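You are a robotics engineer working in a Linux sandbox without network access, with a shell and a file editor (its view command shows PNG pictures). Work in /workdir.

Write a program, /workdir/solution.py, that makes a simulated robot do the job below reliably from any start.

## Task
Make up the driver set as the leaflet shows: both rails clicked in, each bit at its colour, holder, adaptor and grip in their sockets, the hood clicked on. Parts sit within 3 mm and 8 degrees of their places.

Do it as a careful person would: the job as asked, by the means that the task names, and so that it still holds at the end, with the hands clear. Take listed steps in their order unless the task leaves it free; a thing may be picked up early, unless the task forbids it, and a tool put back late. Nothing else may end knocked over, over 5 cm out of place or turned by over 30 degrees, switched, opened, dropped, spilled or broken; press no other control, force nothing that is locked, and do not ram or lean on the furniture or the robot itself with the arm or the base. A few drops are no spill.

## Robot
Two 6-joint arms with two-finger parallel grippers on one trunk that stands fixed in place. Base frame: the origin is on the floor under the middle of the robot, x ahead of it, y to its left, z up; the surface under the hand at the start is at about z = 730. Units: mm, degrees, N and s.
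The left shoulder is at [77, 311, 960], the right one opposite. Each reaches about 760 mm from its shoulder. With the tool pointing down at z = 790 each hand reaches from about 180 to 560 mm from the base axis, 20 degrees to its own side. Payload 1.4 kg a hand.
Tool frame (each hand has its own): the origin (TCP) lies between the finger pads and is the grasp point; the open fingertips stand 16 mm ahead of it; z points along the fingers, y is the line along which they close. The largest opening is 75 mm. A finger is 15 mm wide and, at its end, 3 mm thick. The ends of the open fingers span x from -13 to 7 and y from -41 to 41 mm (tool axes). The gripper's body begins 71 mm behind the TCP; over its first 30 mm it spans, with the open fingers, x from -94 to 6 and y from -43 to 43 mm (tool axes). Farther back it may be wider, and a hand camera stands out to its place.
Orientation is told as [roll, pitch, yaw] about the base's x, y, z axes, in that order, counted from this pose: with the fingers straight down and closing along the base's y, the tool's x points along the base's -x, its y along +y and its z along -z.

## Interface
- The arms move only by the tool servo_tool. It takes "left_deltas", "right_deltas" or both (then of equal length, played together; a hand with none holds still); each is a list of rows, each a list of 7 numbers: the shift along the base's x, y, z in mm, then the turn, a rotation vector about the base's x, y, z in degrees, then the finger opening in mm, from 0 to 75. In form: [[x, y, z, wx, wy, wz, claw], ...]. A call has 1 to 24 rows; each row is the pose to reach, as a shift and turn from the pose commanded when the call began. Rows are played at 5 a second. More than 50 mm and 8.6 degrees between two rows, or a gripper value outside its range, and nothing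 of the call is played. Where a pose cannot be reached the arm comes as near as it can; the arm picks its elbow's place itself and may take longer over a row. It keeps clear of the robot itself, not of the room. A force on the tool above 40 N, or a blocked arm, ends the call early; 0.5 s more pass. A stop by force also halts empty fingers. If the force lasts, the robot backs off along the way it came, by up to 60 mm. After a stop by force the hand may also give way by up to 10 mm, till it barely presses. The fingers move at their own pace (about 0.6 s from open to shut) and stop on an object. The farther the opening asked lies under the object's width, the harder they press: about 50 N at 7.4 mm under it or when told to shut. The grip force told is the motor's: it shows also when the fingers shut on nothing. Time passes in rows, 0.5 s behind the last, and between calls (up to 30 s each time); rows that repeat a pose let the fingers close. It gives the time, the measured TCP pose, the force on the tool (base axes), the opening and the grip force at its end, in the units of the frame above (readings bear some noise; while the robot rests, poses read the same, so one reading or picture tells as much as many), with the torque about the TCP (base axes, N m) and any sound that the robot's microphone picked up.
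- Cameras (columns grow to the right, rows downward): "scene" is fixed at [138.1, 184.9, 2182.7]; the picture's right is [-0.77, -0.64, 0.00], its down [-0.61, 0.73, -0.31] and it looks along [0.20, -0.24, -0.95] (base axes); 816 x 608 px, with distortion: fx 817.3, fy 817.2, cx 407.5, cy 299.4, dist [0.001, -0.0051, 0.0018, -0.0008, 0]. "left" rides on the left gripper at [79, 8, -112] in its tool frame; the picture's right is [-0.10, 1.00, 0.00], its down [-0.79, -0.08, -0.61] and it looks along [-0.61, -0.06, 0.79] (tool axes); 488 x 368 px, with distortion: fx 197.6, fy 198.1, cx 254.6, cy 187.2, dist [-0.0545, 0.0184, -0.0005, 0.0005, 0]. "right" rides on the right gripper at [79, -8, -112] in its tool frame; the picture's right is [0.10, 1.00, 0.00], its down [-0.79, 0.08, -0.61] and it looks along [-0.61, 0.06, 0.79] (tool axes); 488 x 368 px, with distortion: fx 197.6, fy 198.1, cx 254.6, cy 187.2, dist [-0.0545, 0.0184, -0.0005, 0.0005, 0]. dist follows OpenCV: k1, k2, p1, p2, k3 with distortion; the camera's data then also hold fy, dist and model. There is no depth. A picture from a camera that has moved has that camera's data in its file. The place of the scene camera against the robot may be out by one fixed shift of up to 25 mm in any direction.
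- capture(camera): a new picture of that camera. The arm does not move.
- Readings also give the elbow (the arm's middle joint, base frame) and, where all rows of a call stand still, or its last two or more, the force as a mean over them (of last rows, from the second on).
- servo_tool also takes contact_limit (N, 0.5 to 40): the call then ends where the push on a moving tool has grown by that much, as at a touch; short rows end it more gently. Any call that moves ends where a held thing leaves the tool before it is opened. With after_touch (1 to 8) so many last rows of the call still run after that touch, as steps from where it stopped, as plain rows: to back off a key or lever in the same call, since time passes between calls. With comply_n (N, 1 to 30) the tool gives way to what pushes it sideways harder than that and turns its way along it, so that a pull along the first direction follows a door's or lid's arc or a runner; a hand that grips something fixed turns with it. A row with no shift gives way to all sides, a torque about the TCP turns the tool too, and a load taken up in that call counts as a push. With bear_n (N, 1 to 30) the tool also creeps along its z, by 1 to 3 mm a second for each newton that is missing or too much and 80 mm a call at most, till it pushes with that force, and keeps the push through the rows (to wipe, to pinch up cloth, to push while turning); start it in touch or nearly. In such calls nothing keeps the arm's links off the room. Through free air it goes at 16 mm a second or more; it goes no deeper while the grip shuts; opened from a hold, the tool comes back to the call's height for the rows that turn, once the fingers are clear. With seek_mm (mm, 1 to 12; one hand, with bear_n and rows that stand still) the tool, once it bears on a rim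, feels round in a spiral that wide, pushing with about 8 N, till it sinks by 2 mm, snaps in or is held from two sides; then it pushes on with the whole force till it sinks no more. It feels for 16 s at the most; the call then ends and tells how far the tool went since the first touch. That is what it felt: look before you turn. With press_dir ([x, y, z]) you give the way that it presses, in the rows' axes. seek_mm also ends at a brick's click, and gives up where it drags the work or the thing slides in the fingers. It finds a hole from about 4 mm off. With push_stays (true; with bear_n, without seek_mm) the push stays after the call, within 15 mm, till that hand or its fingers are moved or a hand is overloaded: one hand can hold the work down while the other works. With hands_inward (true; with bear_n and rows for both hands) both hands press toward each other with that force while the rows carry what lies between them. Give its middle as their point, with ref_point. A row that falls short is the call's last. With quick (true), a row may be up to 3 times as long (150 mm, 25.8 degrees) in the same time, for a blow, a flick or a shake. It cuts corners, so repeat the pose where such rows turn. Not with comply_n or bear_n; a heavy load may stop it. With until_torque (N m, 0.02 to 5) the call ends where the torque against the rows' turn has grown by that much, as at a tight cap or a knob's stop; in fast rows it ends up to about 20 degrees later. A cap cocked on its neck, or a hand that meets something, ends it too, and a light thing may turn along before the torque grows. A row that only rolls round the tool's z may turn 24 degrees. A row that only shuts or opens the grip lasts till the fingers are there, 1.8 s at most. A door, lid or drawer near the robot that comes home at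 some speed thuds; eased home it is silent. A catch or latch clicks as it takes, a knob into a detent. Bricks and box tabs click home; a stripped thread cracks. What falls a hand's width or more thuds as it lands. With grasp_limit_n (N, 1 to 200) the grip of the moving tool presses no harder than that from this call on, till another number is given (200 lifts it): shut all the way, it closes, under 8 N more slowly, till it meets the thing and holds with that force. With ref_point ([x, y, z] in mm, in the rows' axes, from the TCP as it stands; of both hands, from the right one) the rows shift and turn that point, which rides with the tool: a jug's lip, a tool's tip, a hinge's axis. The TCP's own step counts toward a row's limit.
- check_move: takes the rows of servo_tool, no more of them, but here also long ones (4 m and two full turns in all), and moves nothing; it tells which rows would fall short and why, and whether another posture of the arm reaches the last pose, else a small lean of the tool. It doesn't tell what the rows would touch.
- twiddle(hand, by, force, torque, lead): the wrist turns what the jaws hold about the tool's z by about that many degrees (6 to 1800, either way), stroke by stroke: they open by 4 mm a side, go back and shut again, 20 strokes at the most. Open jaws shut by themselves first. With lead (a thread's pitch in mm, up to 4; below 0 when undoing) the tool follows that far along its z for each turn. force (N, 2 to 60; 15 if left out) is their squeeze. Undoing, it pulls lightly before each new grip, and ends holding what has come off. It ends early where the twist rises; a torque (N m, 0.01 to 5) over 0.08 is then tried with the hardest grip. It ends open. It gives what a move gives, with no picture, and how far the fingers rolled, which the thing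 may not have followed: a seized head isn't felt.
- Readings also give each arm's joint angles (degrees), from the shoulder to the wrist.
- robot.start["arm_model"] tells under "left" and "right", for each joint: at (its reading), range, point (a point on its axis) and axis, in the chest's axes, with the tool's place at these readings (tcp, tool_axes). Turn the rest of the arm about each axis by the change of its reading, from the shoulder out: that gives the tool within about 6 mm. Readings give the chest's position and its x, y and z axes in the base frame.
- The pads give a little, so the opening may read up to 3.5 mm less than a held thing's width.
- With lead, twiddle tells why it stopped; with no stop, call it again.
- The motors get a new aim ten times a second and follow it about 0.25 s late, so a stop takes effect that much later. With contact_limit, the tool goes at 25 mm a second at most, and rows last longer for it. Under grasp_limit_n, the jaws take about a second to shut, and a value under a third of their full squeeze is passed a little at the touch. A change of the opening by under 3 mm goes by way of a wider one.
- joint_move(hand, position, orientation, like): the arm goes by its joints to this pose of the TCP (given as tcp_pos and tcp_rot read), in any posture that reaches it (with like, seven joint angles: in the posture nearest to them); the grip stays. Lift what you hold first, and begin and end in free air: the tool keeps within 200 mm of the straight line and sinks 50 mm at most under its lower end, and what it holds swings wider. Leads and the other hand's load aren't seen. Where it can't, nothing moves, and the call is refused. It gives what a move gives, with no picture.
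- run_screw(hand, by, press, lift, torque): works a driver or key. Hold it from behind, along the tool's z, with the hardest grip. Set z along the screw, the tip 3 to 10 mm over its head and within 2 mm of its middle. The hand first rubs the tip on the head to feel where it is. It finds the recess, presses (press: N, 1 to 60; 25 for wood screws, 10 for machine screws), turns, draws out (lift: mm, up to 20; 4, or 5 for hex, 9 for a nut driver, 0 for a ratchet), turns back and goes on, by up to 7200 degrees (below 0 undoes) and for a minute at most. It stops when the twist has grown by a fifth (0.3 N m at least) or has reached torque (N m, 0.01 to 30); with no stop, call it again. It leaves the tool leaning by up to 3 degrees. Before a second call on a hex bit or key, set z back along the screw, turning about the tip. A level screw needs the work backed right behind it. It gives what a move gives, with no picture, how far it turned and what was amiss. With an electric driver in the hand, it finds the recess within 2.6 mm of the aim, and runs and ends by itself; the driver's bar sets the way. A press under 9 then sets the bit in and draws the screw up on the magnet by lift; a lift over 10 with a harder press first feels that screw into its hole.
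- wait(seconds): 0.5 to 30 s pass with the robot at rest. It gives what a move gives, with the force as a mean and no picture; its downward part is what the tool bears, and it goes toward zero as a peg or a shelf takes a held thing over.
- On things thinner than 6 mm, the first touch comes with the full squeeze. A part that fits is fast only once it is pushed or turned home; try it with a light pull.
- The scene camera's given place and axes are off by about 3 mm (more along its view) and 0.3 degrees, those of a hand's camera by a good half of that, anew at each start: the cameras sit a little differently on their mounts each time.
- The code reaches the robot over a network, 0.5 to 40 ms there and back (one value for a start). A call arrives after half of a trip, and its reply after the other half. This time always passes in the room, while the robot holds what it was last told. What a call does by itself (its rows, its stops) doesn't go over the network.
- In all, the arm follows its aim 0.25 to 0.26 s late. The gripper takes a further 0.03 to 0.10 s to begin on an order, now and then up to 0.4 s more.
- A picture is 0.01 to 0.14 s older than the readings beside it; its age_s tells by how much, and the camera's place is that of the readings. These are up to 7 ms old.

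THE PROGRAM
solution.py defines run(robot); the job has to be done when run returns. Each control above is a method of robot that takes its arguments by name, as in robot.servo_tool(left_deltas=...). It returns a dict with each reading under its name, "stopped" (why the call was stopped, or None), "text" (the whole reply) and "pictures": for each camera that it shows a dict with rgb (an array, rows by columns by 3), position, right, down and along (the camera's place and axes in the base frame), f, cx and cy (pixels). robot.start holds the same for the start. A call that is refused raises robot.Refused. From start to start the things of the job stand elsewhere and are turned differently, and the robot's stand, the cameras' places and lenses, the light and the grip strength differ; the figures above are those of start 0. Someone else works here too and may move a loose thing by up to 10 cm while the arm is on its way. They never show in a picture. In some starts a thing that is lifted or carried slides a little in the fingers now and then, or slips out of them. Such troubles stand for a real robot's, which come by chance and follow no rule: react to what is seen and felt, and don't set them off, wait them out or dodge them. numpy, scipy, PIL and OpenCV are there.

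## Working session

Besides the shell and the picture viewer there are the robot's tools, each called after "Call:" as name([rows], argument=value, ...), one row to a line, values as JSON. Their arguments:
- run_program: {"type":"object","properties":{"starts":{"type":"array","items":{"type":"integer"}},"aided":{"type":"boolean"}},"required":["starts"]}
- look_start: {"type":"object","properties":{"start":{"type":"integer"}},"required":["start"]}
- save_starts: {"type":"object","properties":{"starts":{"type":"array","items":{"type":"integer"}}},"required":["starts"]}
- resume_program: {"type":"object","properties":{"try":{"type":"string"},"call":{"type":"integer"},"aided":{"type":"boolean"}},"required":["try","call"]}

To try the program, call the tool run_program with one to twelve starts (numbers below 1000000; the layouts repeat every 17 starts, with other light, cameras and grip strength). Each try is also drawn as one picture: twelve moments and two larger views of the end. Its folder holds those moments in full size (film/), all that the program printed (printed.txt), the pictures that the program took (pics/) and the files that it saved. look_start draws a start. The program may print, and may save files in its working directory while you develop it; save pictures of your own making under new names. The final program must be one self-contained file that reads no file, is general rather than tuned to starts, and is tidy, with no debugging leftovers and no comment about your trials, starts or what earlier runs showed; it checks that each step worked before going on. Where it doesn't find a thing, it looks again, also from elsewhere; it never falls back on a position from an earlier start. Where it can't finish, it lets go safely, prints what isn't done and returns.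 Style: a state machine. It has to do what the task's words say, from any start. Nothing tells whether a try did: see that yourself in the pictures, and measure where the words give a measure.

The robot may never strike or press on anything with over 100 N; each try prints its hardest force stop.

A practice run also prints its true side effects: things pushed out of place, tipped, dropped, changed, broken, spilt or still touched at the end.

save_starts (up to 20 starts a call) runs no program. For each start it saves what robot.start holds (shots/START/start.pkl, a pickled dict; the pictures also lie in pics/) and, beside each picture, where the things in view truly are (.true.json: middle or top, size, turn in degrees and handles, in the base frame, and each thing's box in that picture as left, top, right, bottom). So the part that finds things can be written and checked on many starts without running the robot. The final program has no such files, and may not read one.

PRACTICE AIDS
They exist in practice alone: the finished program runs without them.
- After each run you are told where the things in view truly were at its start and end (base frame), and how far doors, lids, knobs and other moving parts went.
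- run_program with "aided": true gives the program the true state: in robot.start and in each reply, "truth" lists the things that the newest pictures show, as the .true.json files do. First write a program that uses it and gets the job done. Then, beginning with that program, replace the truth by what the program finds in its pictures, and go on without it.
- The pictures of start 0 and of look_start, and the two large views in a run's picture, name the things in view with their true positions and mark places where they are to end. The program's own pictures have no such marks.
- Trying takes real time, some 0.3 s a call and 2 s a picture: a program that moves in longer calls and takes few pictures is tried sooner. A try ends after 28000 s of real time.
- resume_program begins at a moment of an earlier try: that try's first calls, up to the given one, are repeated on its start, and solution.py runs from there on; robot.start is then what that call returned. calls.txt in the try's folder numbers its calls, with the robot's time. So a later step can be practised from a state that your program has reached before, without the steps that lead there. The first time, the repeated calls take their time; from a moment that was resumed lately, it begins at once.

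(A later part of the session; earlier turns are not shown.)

```bash
cd /workdir && cat src/60_bench.py src/70_plan.py src/80_hands.py
```

```text
# ---------------------------------------------------------------------------------------------
# The bench: what is known of the things on the table, kept up to date by looking.
# ---------------------------------------------------------------------------------------------

BOARD_TOP = 740.0
CASE_PLAY = np.array([0.15, 0.15, 0.01, 0.01, 0.01, 0.06])      # how far each may have moved since the last look
SEAT_PLAY = np.array([0.3, 0.3, 0.1, 0.1, 0.1, 0.3])
ASKEW_PLAY = np.array([1.0, 1.0, 1.0, 2.0, 2.0, 2.0])


def held_play(arm, down, across, swing):
    """Weights for the pose of a held part, which can slide between the pads and swing about them."""
    fall = -upward(arm.true) @ arm.true[:3, :3]
    lever = np.radians(np.cross(EY, arm.load.anchor[:3, 3] - 8 * EZ))
    ways = np.array([np.r_[fall, 0, 0, 0] * down, np.r_[np.cross(EY, fall), 0, 0, 0] * across, np.r_[lever, EY] * swing])
    return np.linalg.inv(ways.T @ ways + np.diag([0.05, 0.25, 0.05, 0.25, 0.05, 0.25]) ** 2)


class Bench:
    def __init__(self):
        self.parts = set_of_parts()
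        self.board, self.case = Body(board_shape(), None), Body(case_shape(), None, CASE_PLAY)
        self.leaflet = Body(leaflet_shape(), None, used=False)
        self.view = self.ground = self.sought = None

    def locate(self, view):
        """Finds the board, with the case on it, and the leaflet behind it in a view from afar."""
        outline = Body(Shape(self.board.shape.pieces + self.case.shape.pieces[:9]), pose((500, -50, BOARD_TOP)))
        places = lattice(range(380, 620, 6), range(-260, 200, 6), [BOARD_TOP])
        sweep(view, [outline], outline, level_poses(places, range(-4, 5, 2)), 3.0)
        outline.play = np.array([5, 5, 5, 0.1, 0.1, 1])
        search(view, [outline], outline)
        outline.play = np.array([15, 15, 15, 0.3, 0.3, 1])
        fit([view], [outline], (4.0, 2.0, 1.5))
        log("board", outline.frame[:3, 3], outline.match)  #D
        if outline.match < 0.3:
            return False
        level = level_poses([(*outline.frame[:2, 3], BOARD_TOP)], [azimuth(outline.frame[:, 0])])[0]
        view.frame = level @ inverse(outline.frame) @ view.frame
        self.board.frame = self.case.frame = level

        both = [Body(outline.shape, level, used=False), Body(self.leaflet.shape, level @ pose((230, 0, -BOARD_THICK)))]
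        places = lattice(range(190, 300, 4), range(-150, 150, 4), [-BOARD_THICK])
        sweep(view, both, both[1], level @ level_poses(places, range(-10, 11, 2)), 2.0)
        both[1].play = np.array([5, 5, 0.1, 0.1, 3, 2])
        fit([view], both, (4.0, 2.0, 1.5))
        self.leaflet.frame = both[1].frame
        self.ground = Relief(self.board, [self.board, self.case, self.leaflet])
        log("leaflet", step_between(level, self.leaflet.frame), both[1].match)  #D
        return True

    @property
    def top(self):
        return self.board.frame[2, 3]

    def on_board(self, x, y, z=0.0):
        return carry(self.board.frame, (x, y, z))

    def lying(self):
        """The parts whose places are known and that no hand holds."""
        return [part for part in self.parts if part.found and not part.on_hand]

    def relief(self, without=None):
        """All that a hand could run into. A part that went missing may still be where it was."""
        parts = [part for part in self.parts if part.frame is not None and not part.on_hand and part is not without]
        return Relief(self.board, [self.board, self.case, self.leaflet] + parts)

    def seat_of(self, part):
        """Where a part's foot belongs. A bit's seat goes with its rail."""
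        seat = self.case.frame @ part.seat
        if part.rail is not None and part.rail.seated:
            seat = part.rail.frame @ inverse(self.nearest_seat(part.rail, part.rail.frame)) @ seat
        return seat

    def nearest_seat(self, part, frame):
        """The part's seat, turned so that it is most like this pose."""
        seats = self.seat_of(part) @ part.seats()
        return seats[(seats[:, :3, 0] @ frame[:3, 0]).argmax()]

    def bodies(self, arm):
        """The bodies that this hand's camera can meet, each with its play, and the poses that some are tied to."""
        ties = {}
        for part in self.lying():
            part.used = not part.seated or isinstance(part, Block)
            if not part.seated:
                part.play = ASKEW_PLAY if part.askew else part.resting_play(part.frame, 1.0, 2.0)
            elif part.used:
                part.play, ties[part] = SEAT_PLAY, self.nearest_seat(part, part.frame)
            else:
                part.play, part.frame = None, self.seat_of(part)
        held = [] if arm.load is None else [arm.load]
        for part in held:
            part.used, part.play, ties[part] = True, held_play(arm, 0.15, 0.08, 0.1), part.anchor
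        opening = max([arm.opening] + [part.breadth(part.frame) for part in held])
        fingers = Body(finger_shape(opening), np.eye(4), on_hand=True, used=False)
        return [self.board, self.case, self.leaflet, fingers] + self.lying() + held, ties

    def calibrate(self, arm):
        """Finds out from the fingers, open and half shut, how the camera sits on the hand."""
        frame, play = np.eye(4), np.array([1.8, 1.5, 1.8, 0.2, 0.2, 0.2])
        for claw in (20, WIDE_OPEN):
            arm.set_claw(claw)
            view, fingers = arm.picture(), Body(finger_shape(arm.opening), frame, play, on_hand=True)
            view.play = None
            fit([view], [fingers, self.board.backdrop(), self.case.backdrop(), self.leaflet], (4.0, 2.0, 1.5))
            frame, play = fingers.frame, np.linalg.inv(fingers.spread)
        arm.mount, arm.calibrated = inverse(frame) @ arm.mount, True
        log("calib", arm.side, step_between(np.eye(4), frame), fingers.match)  #D

    def look(self, arm, survey=True):
        """Takes a picture and learns from it where the hand is and, in a survey, what has changed."""
        view = self.view = arm.picture()
        bodies, ties = self.bodies(arm)
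        placed = self.place(view, bodies, ties)
        shot(arm, view, bodies, placed)  #D
        if placed:
            arm.learn(view)
        elif self.sought in self.lying() and not self.sought.seated:
            self.sought.play = self.sought.resting_play(self.sought.frame, 3.0, 3.0)
            fit([view.fixed()], [body.backdrop() for body in bodies if body is not self.sought] + [self.sought])
        if arm.load is not None:
            self.follow_slide(view, bodies, arm)
        if survey and placed:
            self.take_stock(view, arm)
        return placed

    def place(self, view, bodies, ties):
        """Fits the view, searching ever more widely, till the board and the case are seen where they should be."""
        before, play = {item: item.frame for item in [view] + bodies}, view.play
        unsure = np.trace(np.linalg.inv(play)[:3, :3]) > 12
        for attempt, wider in enumerate((1, 1, 2, 2, 3)):
            if attempt or unsure:
                view.play = play / wider ** 2
                search(view, bodies, view, (6.0, 4.0, 2.5, 1.5) if attempt else (4.0, 2.5, 1.5), attempt)
            view.play = play
            fit([view], bodies, (4.0, 2.0, 1.5), {**before, **ties})
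            seen = self.board.seen + self.case.seen
            view.match = (self.board.seen * self.board.match + self.case.seen * self.case.match) / max(seen, 1e-6)
            view.attempt, view.seen = attempt, seen  #D
            if view.match > 0.46 and seen > 8:
                return True
            for item, frame in before.items():
                item.frame = frame
        return False

    @staticmethod
    def follow_slide(view, bodies, arm):
        """Finds a held part anew if it has slid between the pads: straight down, or a long one also swinging."""
        part = arm.load
        for spreads, gain in (((6, 0.1, 0.1), 0.1), ((8, 0.2 + part.span / 100, 7), 0.15)):
            trial = Body(part.shape, part.anchor, held_play(arm, *spreads), on_hand=True)
            scene = [body.backdrop() for body in bodies if body is not part] + [trial]
            if part.match < 0.7:
                search(view, scene, trial, (2.5, 1.5))
            fit([view.fixed()], scene, (2.5, 1.5), {trial: part.anchor})
            if trial.match > max(part.match + gain, 0.45):
                log("slid", part.name, step_between(part.anchor, trial.frame), part.match, trial.match)  #D
                part.frame = part.anchor = trial.frame
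                part.match = trial.match
            if part.match > 0.75 or isinstance(part, Peg):
                break

    def take_stock(self, view, arm):
        """Looks for the parts that are missing, and anew for those that do not fit where they were."""
        doubted = [part for part in self.lying() if not part.seated and part.seen > 12
                   and part.match < (0.68 if isinstance(part, Block) and part.seen > 60 else 0.3)
                   and length(part.centre - view.camera[:3, 3]) < SIGHT - 30]
        missing = doubted + [part for part in self.parts if not part.found]
        for part in doubted:
            log("doubt", part.name, part.seen, part.match)  #D
            part.found = False
        if not missing:
            return
        finder = Finder(view.fixed(), self.bodies(arm)[0], self.ground)
        for part, trial in finder.assign(missing, self.sought):
            stayed = part.frame is not None and length(step_between(part.frame, trial.frame)[:5]) < 5
            if stayed and isinstance(part, Peg):
                trial.frame = pose(trial.frame[:3, 3], part.frame[:3, :3])
            part.keyed = trial.in_hole or (stayed and part.keyed)
            part.frame, part.askew, part.found = trial.frame, trial.askew, True
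            log("found", part.name, carry(inverse(self.board.frame), part.centre), part.frame[2, :3], trial.colour, trial.match, trial.askew, part.keyed)  #D
        for part in doubted:
            if not part.found and part.match > 0.3:
                part.found = all(length(other.centre - part.centre) > 30 for other in self.lying()
                                 if other.name == part.name)

    def check_seat(self, arm, part):
        """Whether the last view shows the part in its seat; None if it shows too little of it."""
        seat = self.nearest_seat(part, part.frame)
        others = [body.backdrop() for body in self.bodies(arm)[0] if body is not part]
        trial = Body(part.shape, seat, np.array([1, 1, 3, 2, 2, 2]))
        fit([self.view.fixed()], others + [trial], (4.0, 2.0, 1.5))
        out = np.linalg.norm(carry(trial.frame, part.middle) - carry(seat, part.middle))
        log("check", part.name, step_between(seat, trial.frame), trial.seen, trial.match)  #D
        return None if trial.seen < 15 else trial.match > 0.3 and out < 2.8


# ---------------------------------------------------------------------------------------------
# Planning: which hand takes a part how, and where it is put down if it has to be taken anew.
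# ---------------------------------------------------------------------------------------------

PICK_GAP, LEAVE_GAP = 6.5, 3.5              # how far each finger stands off a part
DETOUR, DEAD_END = 6.0, 200.0               # the cost of putting a part down, and of not getting on from there
NEAREST_FLOOR = 290.0                       # nothing is put down nearer to the robot than this

Way = collections.namedtuple("Way", "cost arm grasp release rest")     # rest is None if it ends in the seat


class Planner:
    """Plans for one part among the things as they stand now."""

    def __init__(self, bench, arms, part):
        self.bench, self.arms, self.part = bench, arms, part
        self.relief = bench.relief(without=part)

    def costs(self, arm, frames, grasps, gap):
        """How awkward it is to hold the part at each frame (rows) by each grasp (columns)."""
        tools = frames[:, None] @ grasps.tools
        out = np.full(tools.shape[:2], np.inf)
        rows, columns = np.nonzero(tools[..., 2, 2] < -0.35)
        tools = tools[rows, columns]
        room = arm.solve(tools)[1] if len(tools) else np.zeros(0)
        rows, columns, tools, room = (values[room > 5] for values in (rows, columns, tools, room))
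        lean = np.degrees(np.arctan2(-tools[:, 2, 0], -tools[:, 2, 2]))
        cost = 6 * np.clip((45 - room) / 40, 0, 1) ** 2 + ((lean - 18) / 28) ** 2
        for some in np.array_split(np.arange(len(tools)), len(tools) // 3000 + 1):
            points = hand_at(opened(tools[some], gap), np.minimum(grasps.widths[columns[some]] + 2 * gap, WIDE_OPEN))
            free = ~self.relief.touches(points, HAND_GRADES).any(1)
            some, near = some[free], self.relief.touches(points[free], HAND_GRADES + 1).sum(1)
            out[rows[some], columns[some]] = cost[some] + 0.5 * np.sqrt(near)
        return out

    def seat_costs(self, arm, grasps):
        """The seats (rows) by each grasp. A foot whose turn is not known needs room to be twisted."""
        seats = self.bench.seat_of(self.part) @ self.part.seats()
        out = np.full((len(seats), len(grasps.rows)), np.inf)
        if grasps.final.any():
            out[:, grasps.final] = self.costs(arm, seats, grasps.only(grasps.final), LEAVE_GAP)
        if self.part.lead_in and not self.part.keyed:
            out = 0.6 * out + 0.4 * np.maximum(np.roll(out, 1, 0), np.roll(out, -1, 0))
        return out

    def floors(self, rest):
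        """Level poses on open ground at which the part has room to rest like this."""
        outline = carry(rest, self.part.shape.cloud)[:, :2]
        low, high = outline.min(0) - 8, outline.max(0) + 8
        spots = lattice(range(-170, 171, 34), range(-340, 341, 40), [0])
        spots[spots[:, 0] < BOARD_X[0], 2] = -BOARD_THICK
        frames = self.bench.board.frame @ level_poses(spots, range(0, 360, 30))
        patch = lattice(*(np.linspace(a, b, int((b - a) / 5) + 2) for a, b in zip(low, high)), [0])
        rise = self.relief.under(carry_each(frames, patch)) - frames[:, 2:3, 3]
        frames = frames[(np.abs(rise) < 1).all(1) & (frames[:, 0, 3] > NEAREST_FLOOR)]
        central = self.bench.on_board(0, 0) * (0.8, 0.5, 1)
        return frames[np.argsort(np.linalg.norm(frames[:, :3, 3] - central, axis=1), kind="stable")[:420]]

    def detours(self, firsts, stages, regrasps):
        """Poses to let the part go at, how it rests then, and for each arm's grasps the cost of all that follows."""
        floors = [self.floors(rest) for rest, _ in stages]
        rests, releases = (np.concatenate([floor @ stage[k] for floor, stage in zip(floors, stages)]) for k in (0, 1))
        releases = shifted(releases, EZ)
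        extra = DETOUR + 4 * np.abs(rests - releases)[:, :3, :3].max((1, 2))
        plain = self.part.grasps.only(self.part.grasps.plain)
        takes = {arm: self.costs(arm, rests, plain, PICK_GAP) + plain.costs for arm in self.arms}
        puts = {arm: self.costs(arm, releases, plain, LEAVE_GAP) for arm in self.arms if regrasps > 1}
        ahead = {arm: self.seat_costs(arm, plain).min(0) for arm in self.arms}
        for _ in range(regrasps):
            left = extra + np.min([(takes[arm] + ahead[arm]).min(1, initial=DEAD_END) for arm in self.arms], axis=0)
            ahead = {arm: np.minimum(ahead[arm], (puts[arm] + left[:, None]).min(0)) for arm in puts}
        return releases, rests, {arm: self.costs(arm, releases, grasps, LEAVE_GAP) + left[:, None]
                                 for arm, grasps in firsts.items()}

    def best_way(self, firsts, spent, stages):
        """The cheapest way into the seat that begins with one of these grasps."""
        best, level = None, [stage for stage in stages if stage[0][2, 2] > 0.9] or stages
        for regrasps, good_enough in ((0, DETOUR + 5), (1, 2 * DETOUR + 14), (3, 0)):
            if regrasps:
                releases, rests, tables = self.detours(firsts, level if regrasps == 1 else stages, regrasps)
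            else:
                releases = self.bench.seat_of(self.part) @ self.part.seats()
                rests, tables = [None] * len(releases), {arm: self.seat_costs(arm, firsts[arm]) for arm in firsts}
            for arm, table in tables.items():
                total = table + spent[arm]
                if total.min(initial=np.inf) < (best.cost if best else np.inf):
                    row, column = np.unravel_index(total.argmin(), total.shape)
                    best = Way(total.min(), arm, column, releases[row], rests[row])
            if best and best.cost < good_enough:
                break
        return best

    def pick(self):
        """The arm and the grasp with which to take the part from where it rests, if there are any."""
        grasps, choices, firsts, spent = self.part.grasps, {}, {}, {}
        for arm in self.arms:
            cost = self.costs(arm, self.part.frame[None], grasps, PICK_GAP)[0] + grasps.costs + arm.parked * 0.7
            for side, tool in self.part.misses:
                cost += 3 * (side == arm.side) * (np.abs(grasps.tools - tool)[:, :3, :3].max((1, 2)) < 0.25)
            chosen = np.isfinite(cost) & (np.argsort(np.argsort(cost)) < 200)
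            if chosen.any():
                choices[arm], spent[arm] = grasps.only(chosen).rows, cost[chosen]
                firsts[arm] = Grasps(self.part.held_by(row[0], row[3]) for row in choices[arm])
        way = self.best_way(firsts, spent, self.part.stages()) if firsts else None
        self.way = way  #D
        return way and (way.arm, choices[way.arm][way.grasp])

    def delivery(self, arm, final):
        """Where to take the part that this arm holds. If all else fails, it is laid down as it hangs."""
        part, hanging = self.part, pose(axes=(arm.true @ self.part.frame)[:3, :3])
        firsts = {arm: Grasps([(inverse(part.frame), part.breadth(part.frame), 0.0, final, False)])}
        hand = hand_at(hanging @ firsts[arm].tools, [arm.opening + 2 * LEAVE_GAP])[0] - 4 * EZ
        hanging[2, 3] = -np.vstack([hand, carry(hanging, part.shape.cloud)])[:, 2].min()
        return (self.best_way(firsts, {arm: 0.0}, part.stages())
                or self.best_way(firsts, {arm: 0.0}, [(hanging, hanging)]))

    def twists(self, arm):
        """Steps by which the held part can be twisted in its hole: first the way with more room, then back."""
        frame, angles = arm.true @ self.part.frame, np.arange(8, 57, 8)
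        grasp = Grasps([(inverse(self.part.frame), self.part.width, 0.0, True, False)])
        rooms = []
        for sense in (1, -1):
            frames = frame @ level_poses([(0, 0, 0)], sense * angles)
            rooms.append((int(np.cumprod(np.isfinite(self.costs(arm, frames, grasp, 0.0)[:, 0])).sum()), sense))
        (less, _), (more, sense) = sorted(rooms)
        return [8 * sense] * more + [-8 * sense] * (more + min(less, 7 - more))


# ---------------------------------------------------------------------------------------------
# Moves over the bench. One hand works at a time; the other waits at its own side.
# ---------------------------------------------------------------------------------------------

LEVEL = 80.0                                # over the board: higher than any part stands
RUN_IN = 18.0                               # the last stretch to a grasp, which runs between the pads


class Hands:
    def __init__(self, robot, bench):
        self.bench = bench
        self.arms = [Arm(robot, "left"), Arm(robot, "right")]

    def lack(self, arm, tools):
        """How much higher the hand would have to be at each pose to pass over everything with its load."""
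        points = hand_at(tools, [WIDE_OPEN if arm.load is None else arm.opening])
        if arm.load is not None:
            points = np.concatenate([points, carry_each(tools @ arm.load.frame, arm.load.shape.cloud)], axis=1)
        ground = self.bench.ground
        floor = np.maximum(ground.grades[(3, *ground.cells(points))], self.bench.top + LEVEL)
        return (floor - points[..., 2]).max(1).clip(0)

    def way_out(self, arm, tool):
        """The poses by which a hand leaves this one for free air, if it isn't there yet."""
        if self.lack(arm, tool[None])[0] < 8:
            return [tool]
        clear = shifted(tool, RUN_IN * (upward(tool) if arm.load is None else EZ))
        return [clear, shifted(clear, EZ * self.lack(arm, clear[None])[0])]

    def rise(self, arm):
        way = self.way_out(arm, arm.true)
        if len(way) > 1:
            arm.move(way, RISING)

    def descend(self, arm, tool):
        clear, over = (self.way_out(arm, tool) * 2)[:2]
        arm.move([shifted(clear, EZ * max(over[2, 3] - clear[2, 3] - 14, 0)), clear, tool], SINKING)

    def travel(self, arm, tool, claw=None):
        """Takes a hand through free air to above this pose."""
        for other in self.arms:
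            if other is not arm:
                self.park(other)
        self.cross(arm, self.way_out(arm, tool)[-1], claw)

    def cross(self, arm, goal, claw):
        self.rise(arm)
        first, last = arm.solve(np.array([arm.true, goal]))[0]
        between = np.linspace(first, last, int(np.abs(last - first).max() / 10) + 3)
        frames = shifted(arm.chain.forward(between), arm.sag.shift)
        lack = self.lack(arm, frames)
        lack = np.maximum(lack[1:-1], 0.6 * np.maximum(lack[2:], lack[:-2]))
        arm.move(list(shifted(frames[1:-1], np.outer(lack, EZ))) + [goal], CROSSING, claw)

    def park(self, arm):
        if not arm.parked:
            heading = np.copysign(30, arm.chain.shoulder[1])
            place = arm.chain.shoulder * (1, 1, 0) + turn(EZ * heading) @ (270, 0, self.bench.top + 210)
            self.cross(arm, pose(place, tool_axes(heading, 0)), None if arm.load else WIDE_OPEN)
            arm.parked = True

    def look_at(self, point, height=105.0, roll=0.0):
        """Looks at a point with the hand that does so best, from as steep as can be. Tells which it was."""
        options = []
        for arm, lean, beyond in itertools.product(self.arms, (12, 22, 32, 42), (25, -15, -60, -110)):
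            heading = azimuth(point - arm.chain.shoulder)
            axes = tool_axes(heading, lean, roll)
            tool = pose(point + axes[:, 2] * height / axes[2, 2] + turn(EZ * heading) @ EX * beyond, axes)
            cost = lean - 0.4 * beyond + 6 * arm.parked + length(point - arm.chain.shoulder) / 15
            options.append((cost + 20 * max(25 - arm.solve(self.way_out(arm, tool)[-1])[1], 0), arm, tool))
        _, arm, tool = min(options, key=lambda option: option[0])
        self.travel(arm, tool, WIDE_OPEN)
        if not arm.calibrated:
            self.bench.calibrate(arm)
        return arm if self.bench.look(arm) else None

    def align(self, arm, goal, point, weights, near, looks):
        """Looks and trims till a point of the tool is where the goal has it. Tells how far off it may still be."""
        for _ in range(looks):
            self.bench.look(arm, survey=False)
            tip, wish = carry(arm.true, point), step_between(arm.true, goal())
            wish[:3] = carry(goal(), point) - tip
            log("  align", wish, length(weights @ wish))  #D
            left = arm.trim(tip, wish, weights, near)
            if length(weights @ wish) < 5 * near:
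                break
        return left
```

```bash
cd /workdir && cat src/90_job.py
```

```text
# ---------------------------------------------------------------------------------------------
# The job, as a state machine: each state is a method that returns the next state.
# ---------------------------------------------------------------------------------------------

State = enum.Enum("State", "LOCATE CHOOSE SURVEY FIND APPROACH GRASP CARRY LINE_UP SLIP_IN CLICK_IN BACK_OFF "
                           "SET_DOWN LET_GO RECOVER INSPECT FINISH DONE")

SURVEY = [(10, 230), (140, 80), (140, -100), (-20, -140), (110, -290), (-60, -320)]     # points on the board
TOUR = [(x, y) for x in (-140, 10, 160) for y in range(-420, 421, 140)]
GRASP_WEIGHTS = np.diag([0.7, 0.7, 0.7, 0.25, 0.25, 0.15])                  # how much each kind of error matters
HOVER = 3.0                                                                 # over a rim, while lining up
PROBES = [(0, 0), (0, 0), (1.4, 0), (-1.4, 0), (0, 1.2), (0, -1.2), (2.8, 0), (-2.8, 0)]    # along the pads, across
MOST_TRIES, MOST_STATES = 14, 450


class Job:
    def __init__(self, robot):
        self.robot, self.bench = robot, Bench()
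        self.hands = Hands(robot, self.bench)
        self.parts, self.hood = self.bench.parts, self.bench.parts[-1]
        self.part = self.arm = self.grasp_row = self.way = None
        self.final = self.inspected = self.in_seat = self.giving_up = False
        self.probe = 0
        self.sights = collections.deque()   # what is still to be looked at: point, height, roll

    def run(self):
        state = State.LOCATE
        for count in range(MOST_STATES + 20):
            self.giving_up = count > MOST_STATES
            log(state.name, self.part and self.part.name, self.arm and self.arm.side)  #D
            try:
                state = getattr(self, state.name.lower())()
            except (Setback, self.robot.Refused) as trouble:
                log("SETBACK", trouble)  #D
                state = State.RECOVER
            if state is State.DONE:
                break
            if halt(): break  #D
        undone = [part.name for part in self.parts if not part.seated]
        print("Not in place: " + ", ".join(undone) if undone else "The set is made up.")

    def planner(self):
        return Planner(self.bench, self.hands.arms, self.part)

    def locate(self):
        """Finds the board from afar, by whichever camera shows it."""
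        for camera in ("scene", "left", "right") * 2:
            if self.bench.locate(View(self.robot.capture(camera=camera)["pictures"][camera])):
                self.sights.extend((self.bench.on_board(x, y), 105, 0) for x, y in SURVEY)
                return State.CHOOSE
        return State.DONE

    def choose(self):
        """Takes up the next part in the leaflet's order, once it is known where everything is."""
        waiting = [part for part in self.parts if not part.seated]
        possible = [part for part in waiting if part.tries < MOST_TRIES and (part.rail is None or part.rail.seated)
                    and (part is not self.hood or len(waiting) == 1)]
        if not possible or self.giving_up:
            return State.FINISH
        if self.sights:
            return State.SURVEY
        lost = [part for part in waiting if not part.found and not part.searches]
        self.part = self.bench.sought = (lost + possible)[0]
        if not self.part.found:
            return State.FIND
        return State.INSPECT if self.part is self.hood and not self.inspected else State.APPROACH

    def survey(self):
        """Looks at the next stretch of the bench from near by."""
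        self.hands.look_at(*self.sights.popleft())
        if self.part is not None and self.part.found:
            self.sights.clear()
            self.part.searches = 0
        return State.CHOOSE

    def find(self):
        """Plans a search for the part: where it was last, around there, and then all over the table."""
        part, bench = self.part, self.bench
        last = part.lost_at if part.frame is None else part.centre
        points = [bench.on_board(x, y) for x, y in SURVEY + TOUR]
        if last is not None:
            last = np.r_[last[:2], bench.top]
            points = [last + turn(EZ * 90 * k) @ (55, 55, 0) * (k > 0) for k in range(5)] + sorted(
                points[len(SURVEY):], key=lambda point: length(point - last))
        height, roll = ((100, 15), (125, -30), (95, 45))[part.searches % 3]
        self.sights.extend((point, height, roll) for point in points)
        part.tries, part.searches = part.tries + 1 + 4 * (part.searches > 0), part.searches + 1
        return State.SURVEY

    def approach(self):
        """Brings a hand over the part and makes sure that it is still there and can be taken as planned."""
        part = self.part
        part.tries += 1
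        choice = self.planner().pick()
        if choice is None:
            part.found = False
            return State.CHOOSE
        self.arm, self.grasp_row = choice
        tool, width, _, self.final, _ = self.grasp_row
        planned = part.frame
        log("  pick", self.arm.side, describe(part.frame @ tool), self.final, self.arm.solve(part.frame @ tool)[1])  #D
        self.hands.travel(self.arm, opened(planned @ tool, PICK_GAP), width + 2 * PICK_GAP)
        self.bench.look(self.arm)
        if not part.found or length(step_between(planned, part.frame)) > 14:
            return State.CHOOSE
        lifted = shifted(part.frame, EZ)[None]
        free = np.isfinite(self.planner().costs(self.arm, lifted, Grasps([self.grasp_row]), PICK_GAP)).all()
        return State.GRASP if free else State.CHOOSE

    def grasp(self):
        """Shuts the jaws on the part and lifts it. A finger that has to reach the floor feels for it."""
        arm, part, (tool, width, *_) = self.arm, self.part, self.grasp_row
        part.misses.append((arm.side, tool))

        def goal():
            return opened(part.frame @ tool, PICK_GAP)

        self.hands.descend(arm, goal())
        if self.hands.align(arm, goal, np.zeros(3), GRASP_WEIGHTS, 0.5, 3) > 3:
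            raise Setback("the hand did not get to the part")
        points = hand_at(goal()[None], [arm.claw])[0]
        push = 1.5 * ((points[:, 2] - self.bench.ground.under(points)).min() < 1.5)
        closing = step_between(goal(), part.frame @ tool)
        if push:
            arm.press(arm.true[:3, 3], np.r_[-0.25 * closing[:2], -1.5, 0, 0, 0], push)
        if length(closing) > 2:
            arm.press(arm.true[:3, 3], closing, push, width)
        arm.set_claw(0)
        part.frame = part.anchor = part.squared(inverse(arm.true) @ part.frame)
        part.set_held(True)
        part.askew, arm.load, self.probe = False, part, 0
        log("  shut", arm.opening, part.frame[:3, 3])  #D
        self.check_load()
        self.hands.rise(arm)
        self.check_load()
        self.bench.look(arm)
        part.misses.pop()
        return State.CARRY

    def check_load(self):
        arm, part = self.arm, self.arm.load
        if arm.opening < part.breadth(part.frame) - 6:
            part.lost_at, part.frame, arm.load = arm.true[:3, 3], None, None
            part.found = part.keyed = False
            part.set_held(False)
            raise Setback("the jaws are empty")

    def carry(self):
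        """Takes the part over its seat, or over a place where it can be taken anew."""
        arm, part = self.arm, self.part
        self.way = self.planner().delivery(arm, self.final and part.tries < MOST_TRIES and not self.giving_up)
        if self.way is None:
            raise Setback("there is no room for the part")
        planned = part.frame
        log("  way", self.way.cost, "seat" if self.way.rest is None else carry(inverse(self.bench.board.frame), self.way.rest[:3, 3]), describe(self.way.release @ inverse(planned)), arm.solve(self.way.release @ inverse(planned))[1])  #D
        self.hands.travel(arm, self.way.release @ inverse(planned))
        self.check_load()
        placed = self.bench.look(arm)
        if length(step_between(planned, part.frame)) > 3.5:
            return State.CARRY
        if self.way.rest is not None:
            return State.SET_DOWN
        if not placed:
            raise Setback("the picture does not show the case")
        self.hands.descend(arm, self.over_rim(HOVER + 1))
        return State.LINE_UP

    def seat(self):
        """Where the held part is aimed: at its seat, or a little beside it once it has missed."""
        along, across = PROBES[self.probe]
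        heading = turn(EZ * azimuth(self.arm.true[:, 1]))
        return shifted(self.bench.nearest_seat(self.part, self.way.release), heading @ (across, along, 0))

    def to_go(self):
        """The step from where the held part is to its seat."""
        return step_between(self.arm.true @ self.part.frame, self.seat())

    def slant(self):
        """The way up from the seat along the arc on which the shoulder lowers the part, for each mm of height."""
        swing = self.arm.swing(self.seat()[:3, 3])
        return swing / swing[2]

    def over_rim(self, height=HOVER):
        return shifted(self.seat(), EZ * self.part.entry + self.slant() * height) @ inverse(self.part.frame)

    def line_up(self):
        """Brings the part's foot just over the rim of its place and dips it in."""
        arm, part = self.arm, self.part
        weights = np.diag(part.weights)
        weights[:2, 2] = -part.weights[:2] * self.slant()[:2]
        if self.hands.align(arm, self.over_rim, part.frame[:3, 3], weights, 0.22, 3) > 2.5:
            raise Setback("the part did not get over its place")
        arm.heard = ""
        arm.dip(self.seat()[:3, 3], -self.to_go()[2] - part.entry + 2.5)
        log("  dip ->", -self.to_go())  #D
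        return State.SLIP_IN if isinstance(part, Peg) else State.CLICK_IN

    def push(self, down, force, twist=0.0):
        """Pushes the held part down its seat's axis and tells how high over the seat it is then."""
        arm, part, step = self.arm, self.part, self.to_go().clip(-0.8, 0.8)
        step[2], step[5] = -down, step[5] if isinstance(part, Block) else twist
        arm.press((arm.true @ part.frame)[:3, 3], step, force)
        self.check_load()
        self.bench.look(arm, survey=False)
        log("  push", down, force, twist, "->", -self.to_go(), arm.force, arm.heard)  #D
        return -self.to_go()[2]

    def slip_in(self):
        """Lets a round part into its hole; a six-sided foot that sticks at the start is twisted till it drops."""
        part = self.part
        height = self.push(5, 2)
        twists = self.planner().twists(self.arm) if part.lead_in else []
        while part.entry - 1 > height > part.entry / 2:
            before, height = height, self.push(min(height, 6), 3)
            while height > max(before - 2.5, part.entry / 2):
                if not twists:
                    return State.BACK_OFF
                height = self.push(2, 3, twists.pop(0))
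        if height > part.entry / 2:
            return State.BACK_OFF
        for force in (3, 6):
            if height > 1.5:
                height = self.push(height + 0.5, force)
        self.in_seat = True
        return State.LET_GO

    def click_in(self):
        """Presses a rail or the hood ever harder till it clicks, rocking it if it doesn't."""
        arm, part = self.arm, self.part
        height = self.push(-self.to_go()[2] + 0.5, 2)
        if height > 3.5 and "snap" not in arm.heard:
            height = self.push(2, 3)
        for force, along in ((6, 0), (10, 0), (15, 0), (21, 0), (27, 0), (20, 0.15), (20, -0.15), (30, 0)):
            if "snap" in arm.heard or height > 3.5:
                break
            arm.press(carry(arm.true @ part.frame, (along * part.size[0], 0, 0)), np.zeros(6), force)
            log("  press", force, along, arm.force, arm.heard)  #D
        self.in_seat = "snap" in arm.heard
        return State.LET_GO if self.in_seat else State.BACK_OFF

    def back_off(self):
        """Lifts a part that did not go in, to try a little beside. When all of that fails it is taken anew."""
        arm = self.arm
        arm.relax()
        arm.move([shifted(arm.true, EZ * max(self.to_go()[2] + self.part.entry + HOVER + 1, 3))], CREEPING)
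        self.check_load()
        self.probe = (self.probe + 1) % len(PROBES)
        if not self.probe:
            self.final = False
            raise Setback("the part does not go in")
        return State.LINE_UP

    def set_down(self):
        """Stands the part on open ground, from where it is taken anew."""
        arm, part = self.arm, self.part

        def goal():
            return shifted(self.way.release, 1.5 * EZ) @ inverse(part.frame)

        self.hands.descend(arm, goal())
        self.hands.align(arm, goal, part.frame[:3, 3], np.diag([0.2, 0.2, 0.3, 0.6, 0.6, 0.1]), 0.4, 2)
        low = carry(arm.true @ part.frame, part.shape.cloud)[:, 2].min() - self.bench.ground.under(self.way.rest[:3, 3])
        arm.press(arm.true[:3, 3], (0, 0, -low - 0.5, 0, 0, 0), 1)
        return State.LET_GO

    def let_go(self):
        """Opens the jaws, draws the hand back and looks whether the part has stayed."""
        arm, part = self.arm, self.part
        arm.relax()
        frame, claw = arm.true @ part.frame, part.breadth(part.frame) + 2 * LEAVE_GAP
        part.seated = part.found = self.in_seat
        part.frame = frame if part.seated else pose(np.r_[frame[:2, 3], self.way.rest[2, 3]], self.way.rest[:3, :3])
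        part.set_held(False)
        part.misses, arm.load, self.in_seat = [], None, False
        arm.set_claw(claw)
        self.hands.rise(arm)
        if self.bench.look(arm) and part.seated and self.bench.check_seat(arm, part) is False and isinstance(part, Peg):
            part.seated = part.found = False
        return State.CHOOSE

    def recover(self):
        """Gets the hands back into free air after a setback, and finds out whether the part is still held."""
        if self.part is not None and not self.sights:
            self.part.tries += 1
        for arm in self.hands.arms:
            if arm.adrift:
                arm.reset_aim(shifted(arm.true, 3 * EZ))
            if arm.load is not None:
                arm.set_claw(0)
                self.check_load()
            elif not arm.parked and self.part is not None:
                arm.set_claw(max(arm.claw, self.part.width + 2 * LEAVE_GAP))
            self.hands.rise(arm)
        if self.arm is None or self.arm.load is None:
            return State.CHOOSE
        self.final = self.final and self.part.tries % 4 != 0
        self.bench.look(self.arm)
        return State.CARRY

    def inspect(self):
        """Looks the set over from both ends before the hood goes on."""
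        pegs = [part for part in self.parts if isinstance(part, Peg)]
        verdicts = {part: [] for part in pegs}
        for y in (50, -50):
            arm = self.hands.look_at(self.bench.on_board(0, y), 95)
            for part in pegs if arm else []:
                verdicts[part].append(self.bench.check_seat(arm, part))
        for part in pegs:
            if False in verdicts[part] and True not in verdicts[part]:
                part.seated = part.found = False
        self.inspected = all(part.seated for part in pegs)
        return State.CHOOSE

    def finish(self):
        """Leaves both hands empty and clear of the bench."""
        for arm in self.hands.arms:
            self.hands.park(arm)
        return State.DONE


def run(robot):
    robot = wrap(robot)  #D
    Job(robot).run()
    finish()  #D
def describe(T): return "l%d t%d" % (np.degrees(np.arctan2(-T[2, 0], -T[2, 2])), np.degrees(np.arcsin(T[2, 1])))  #D
```

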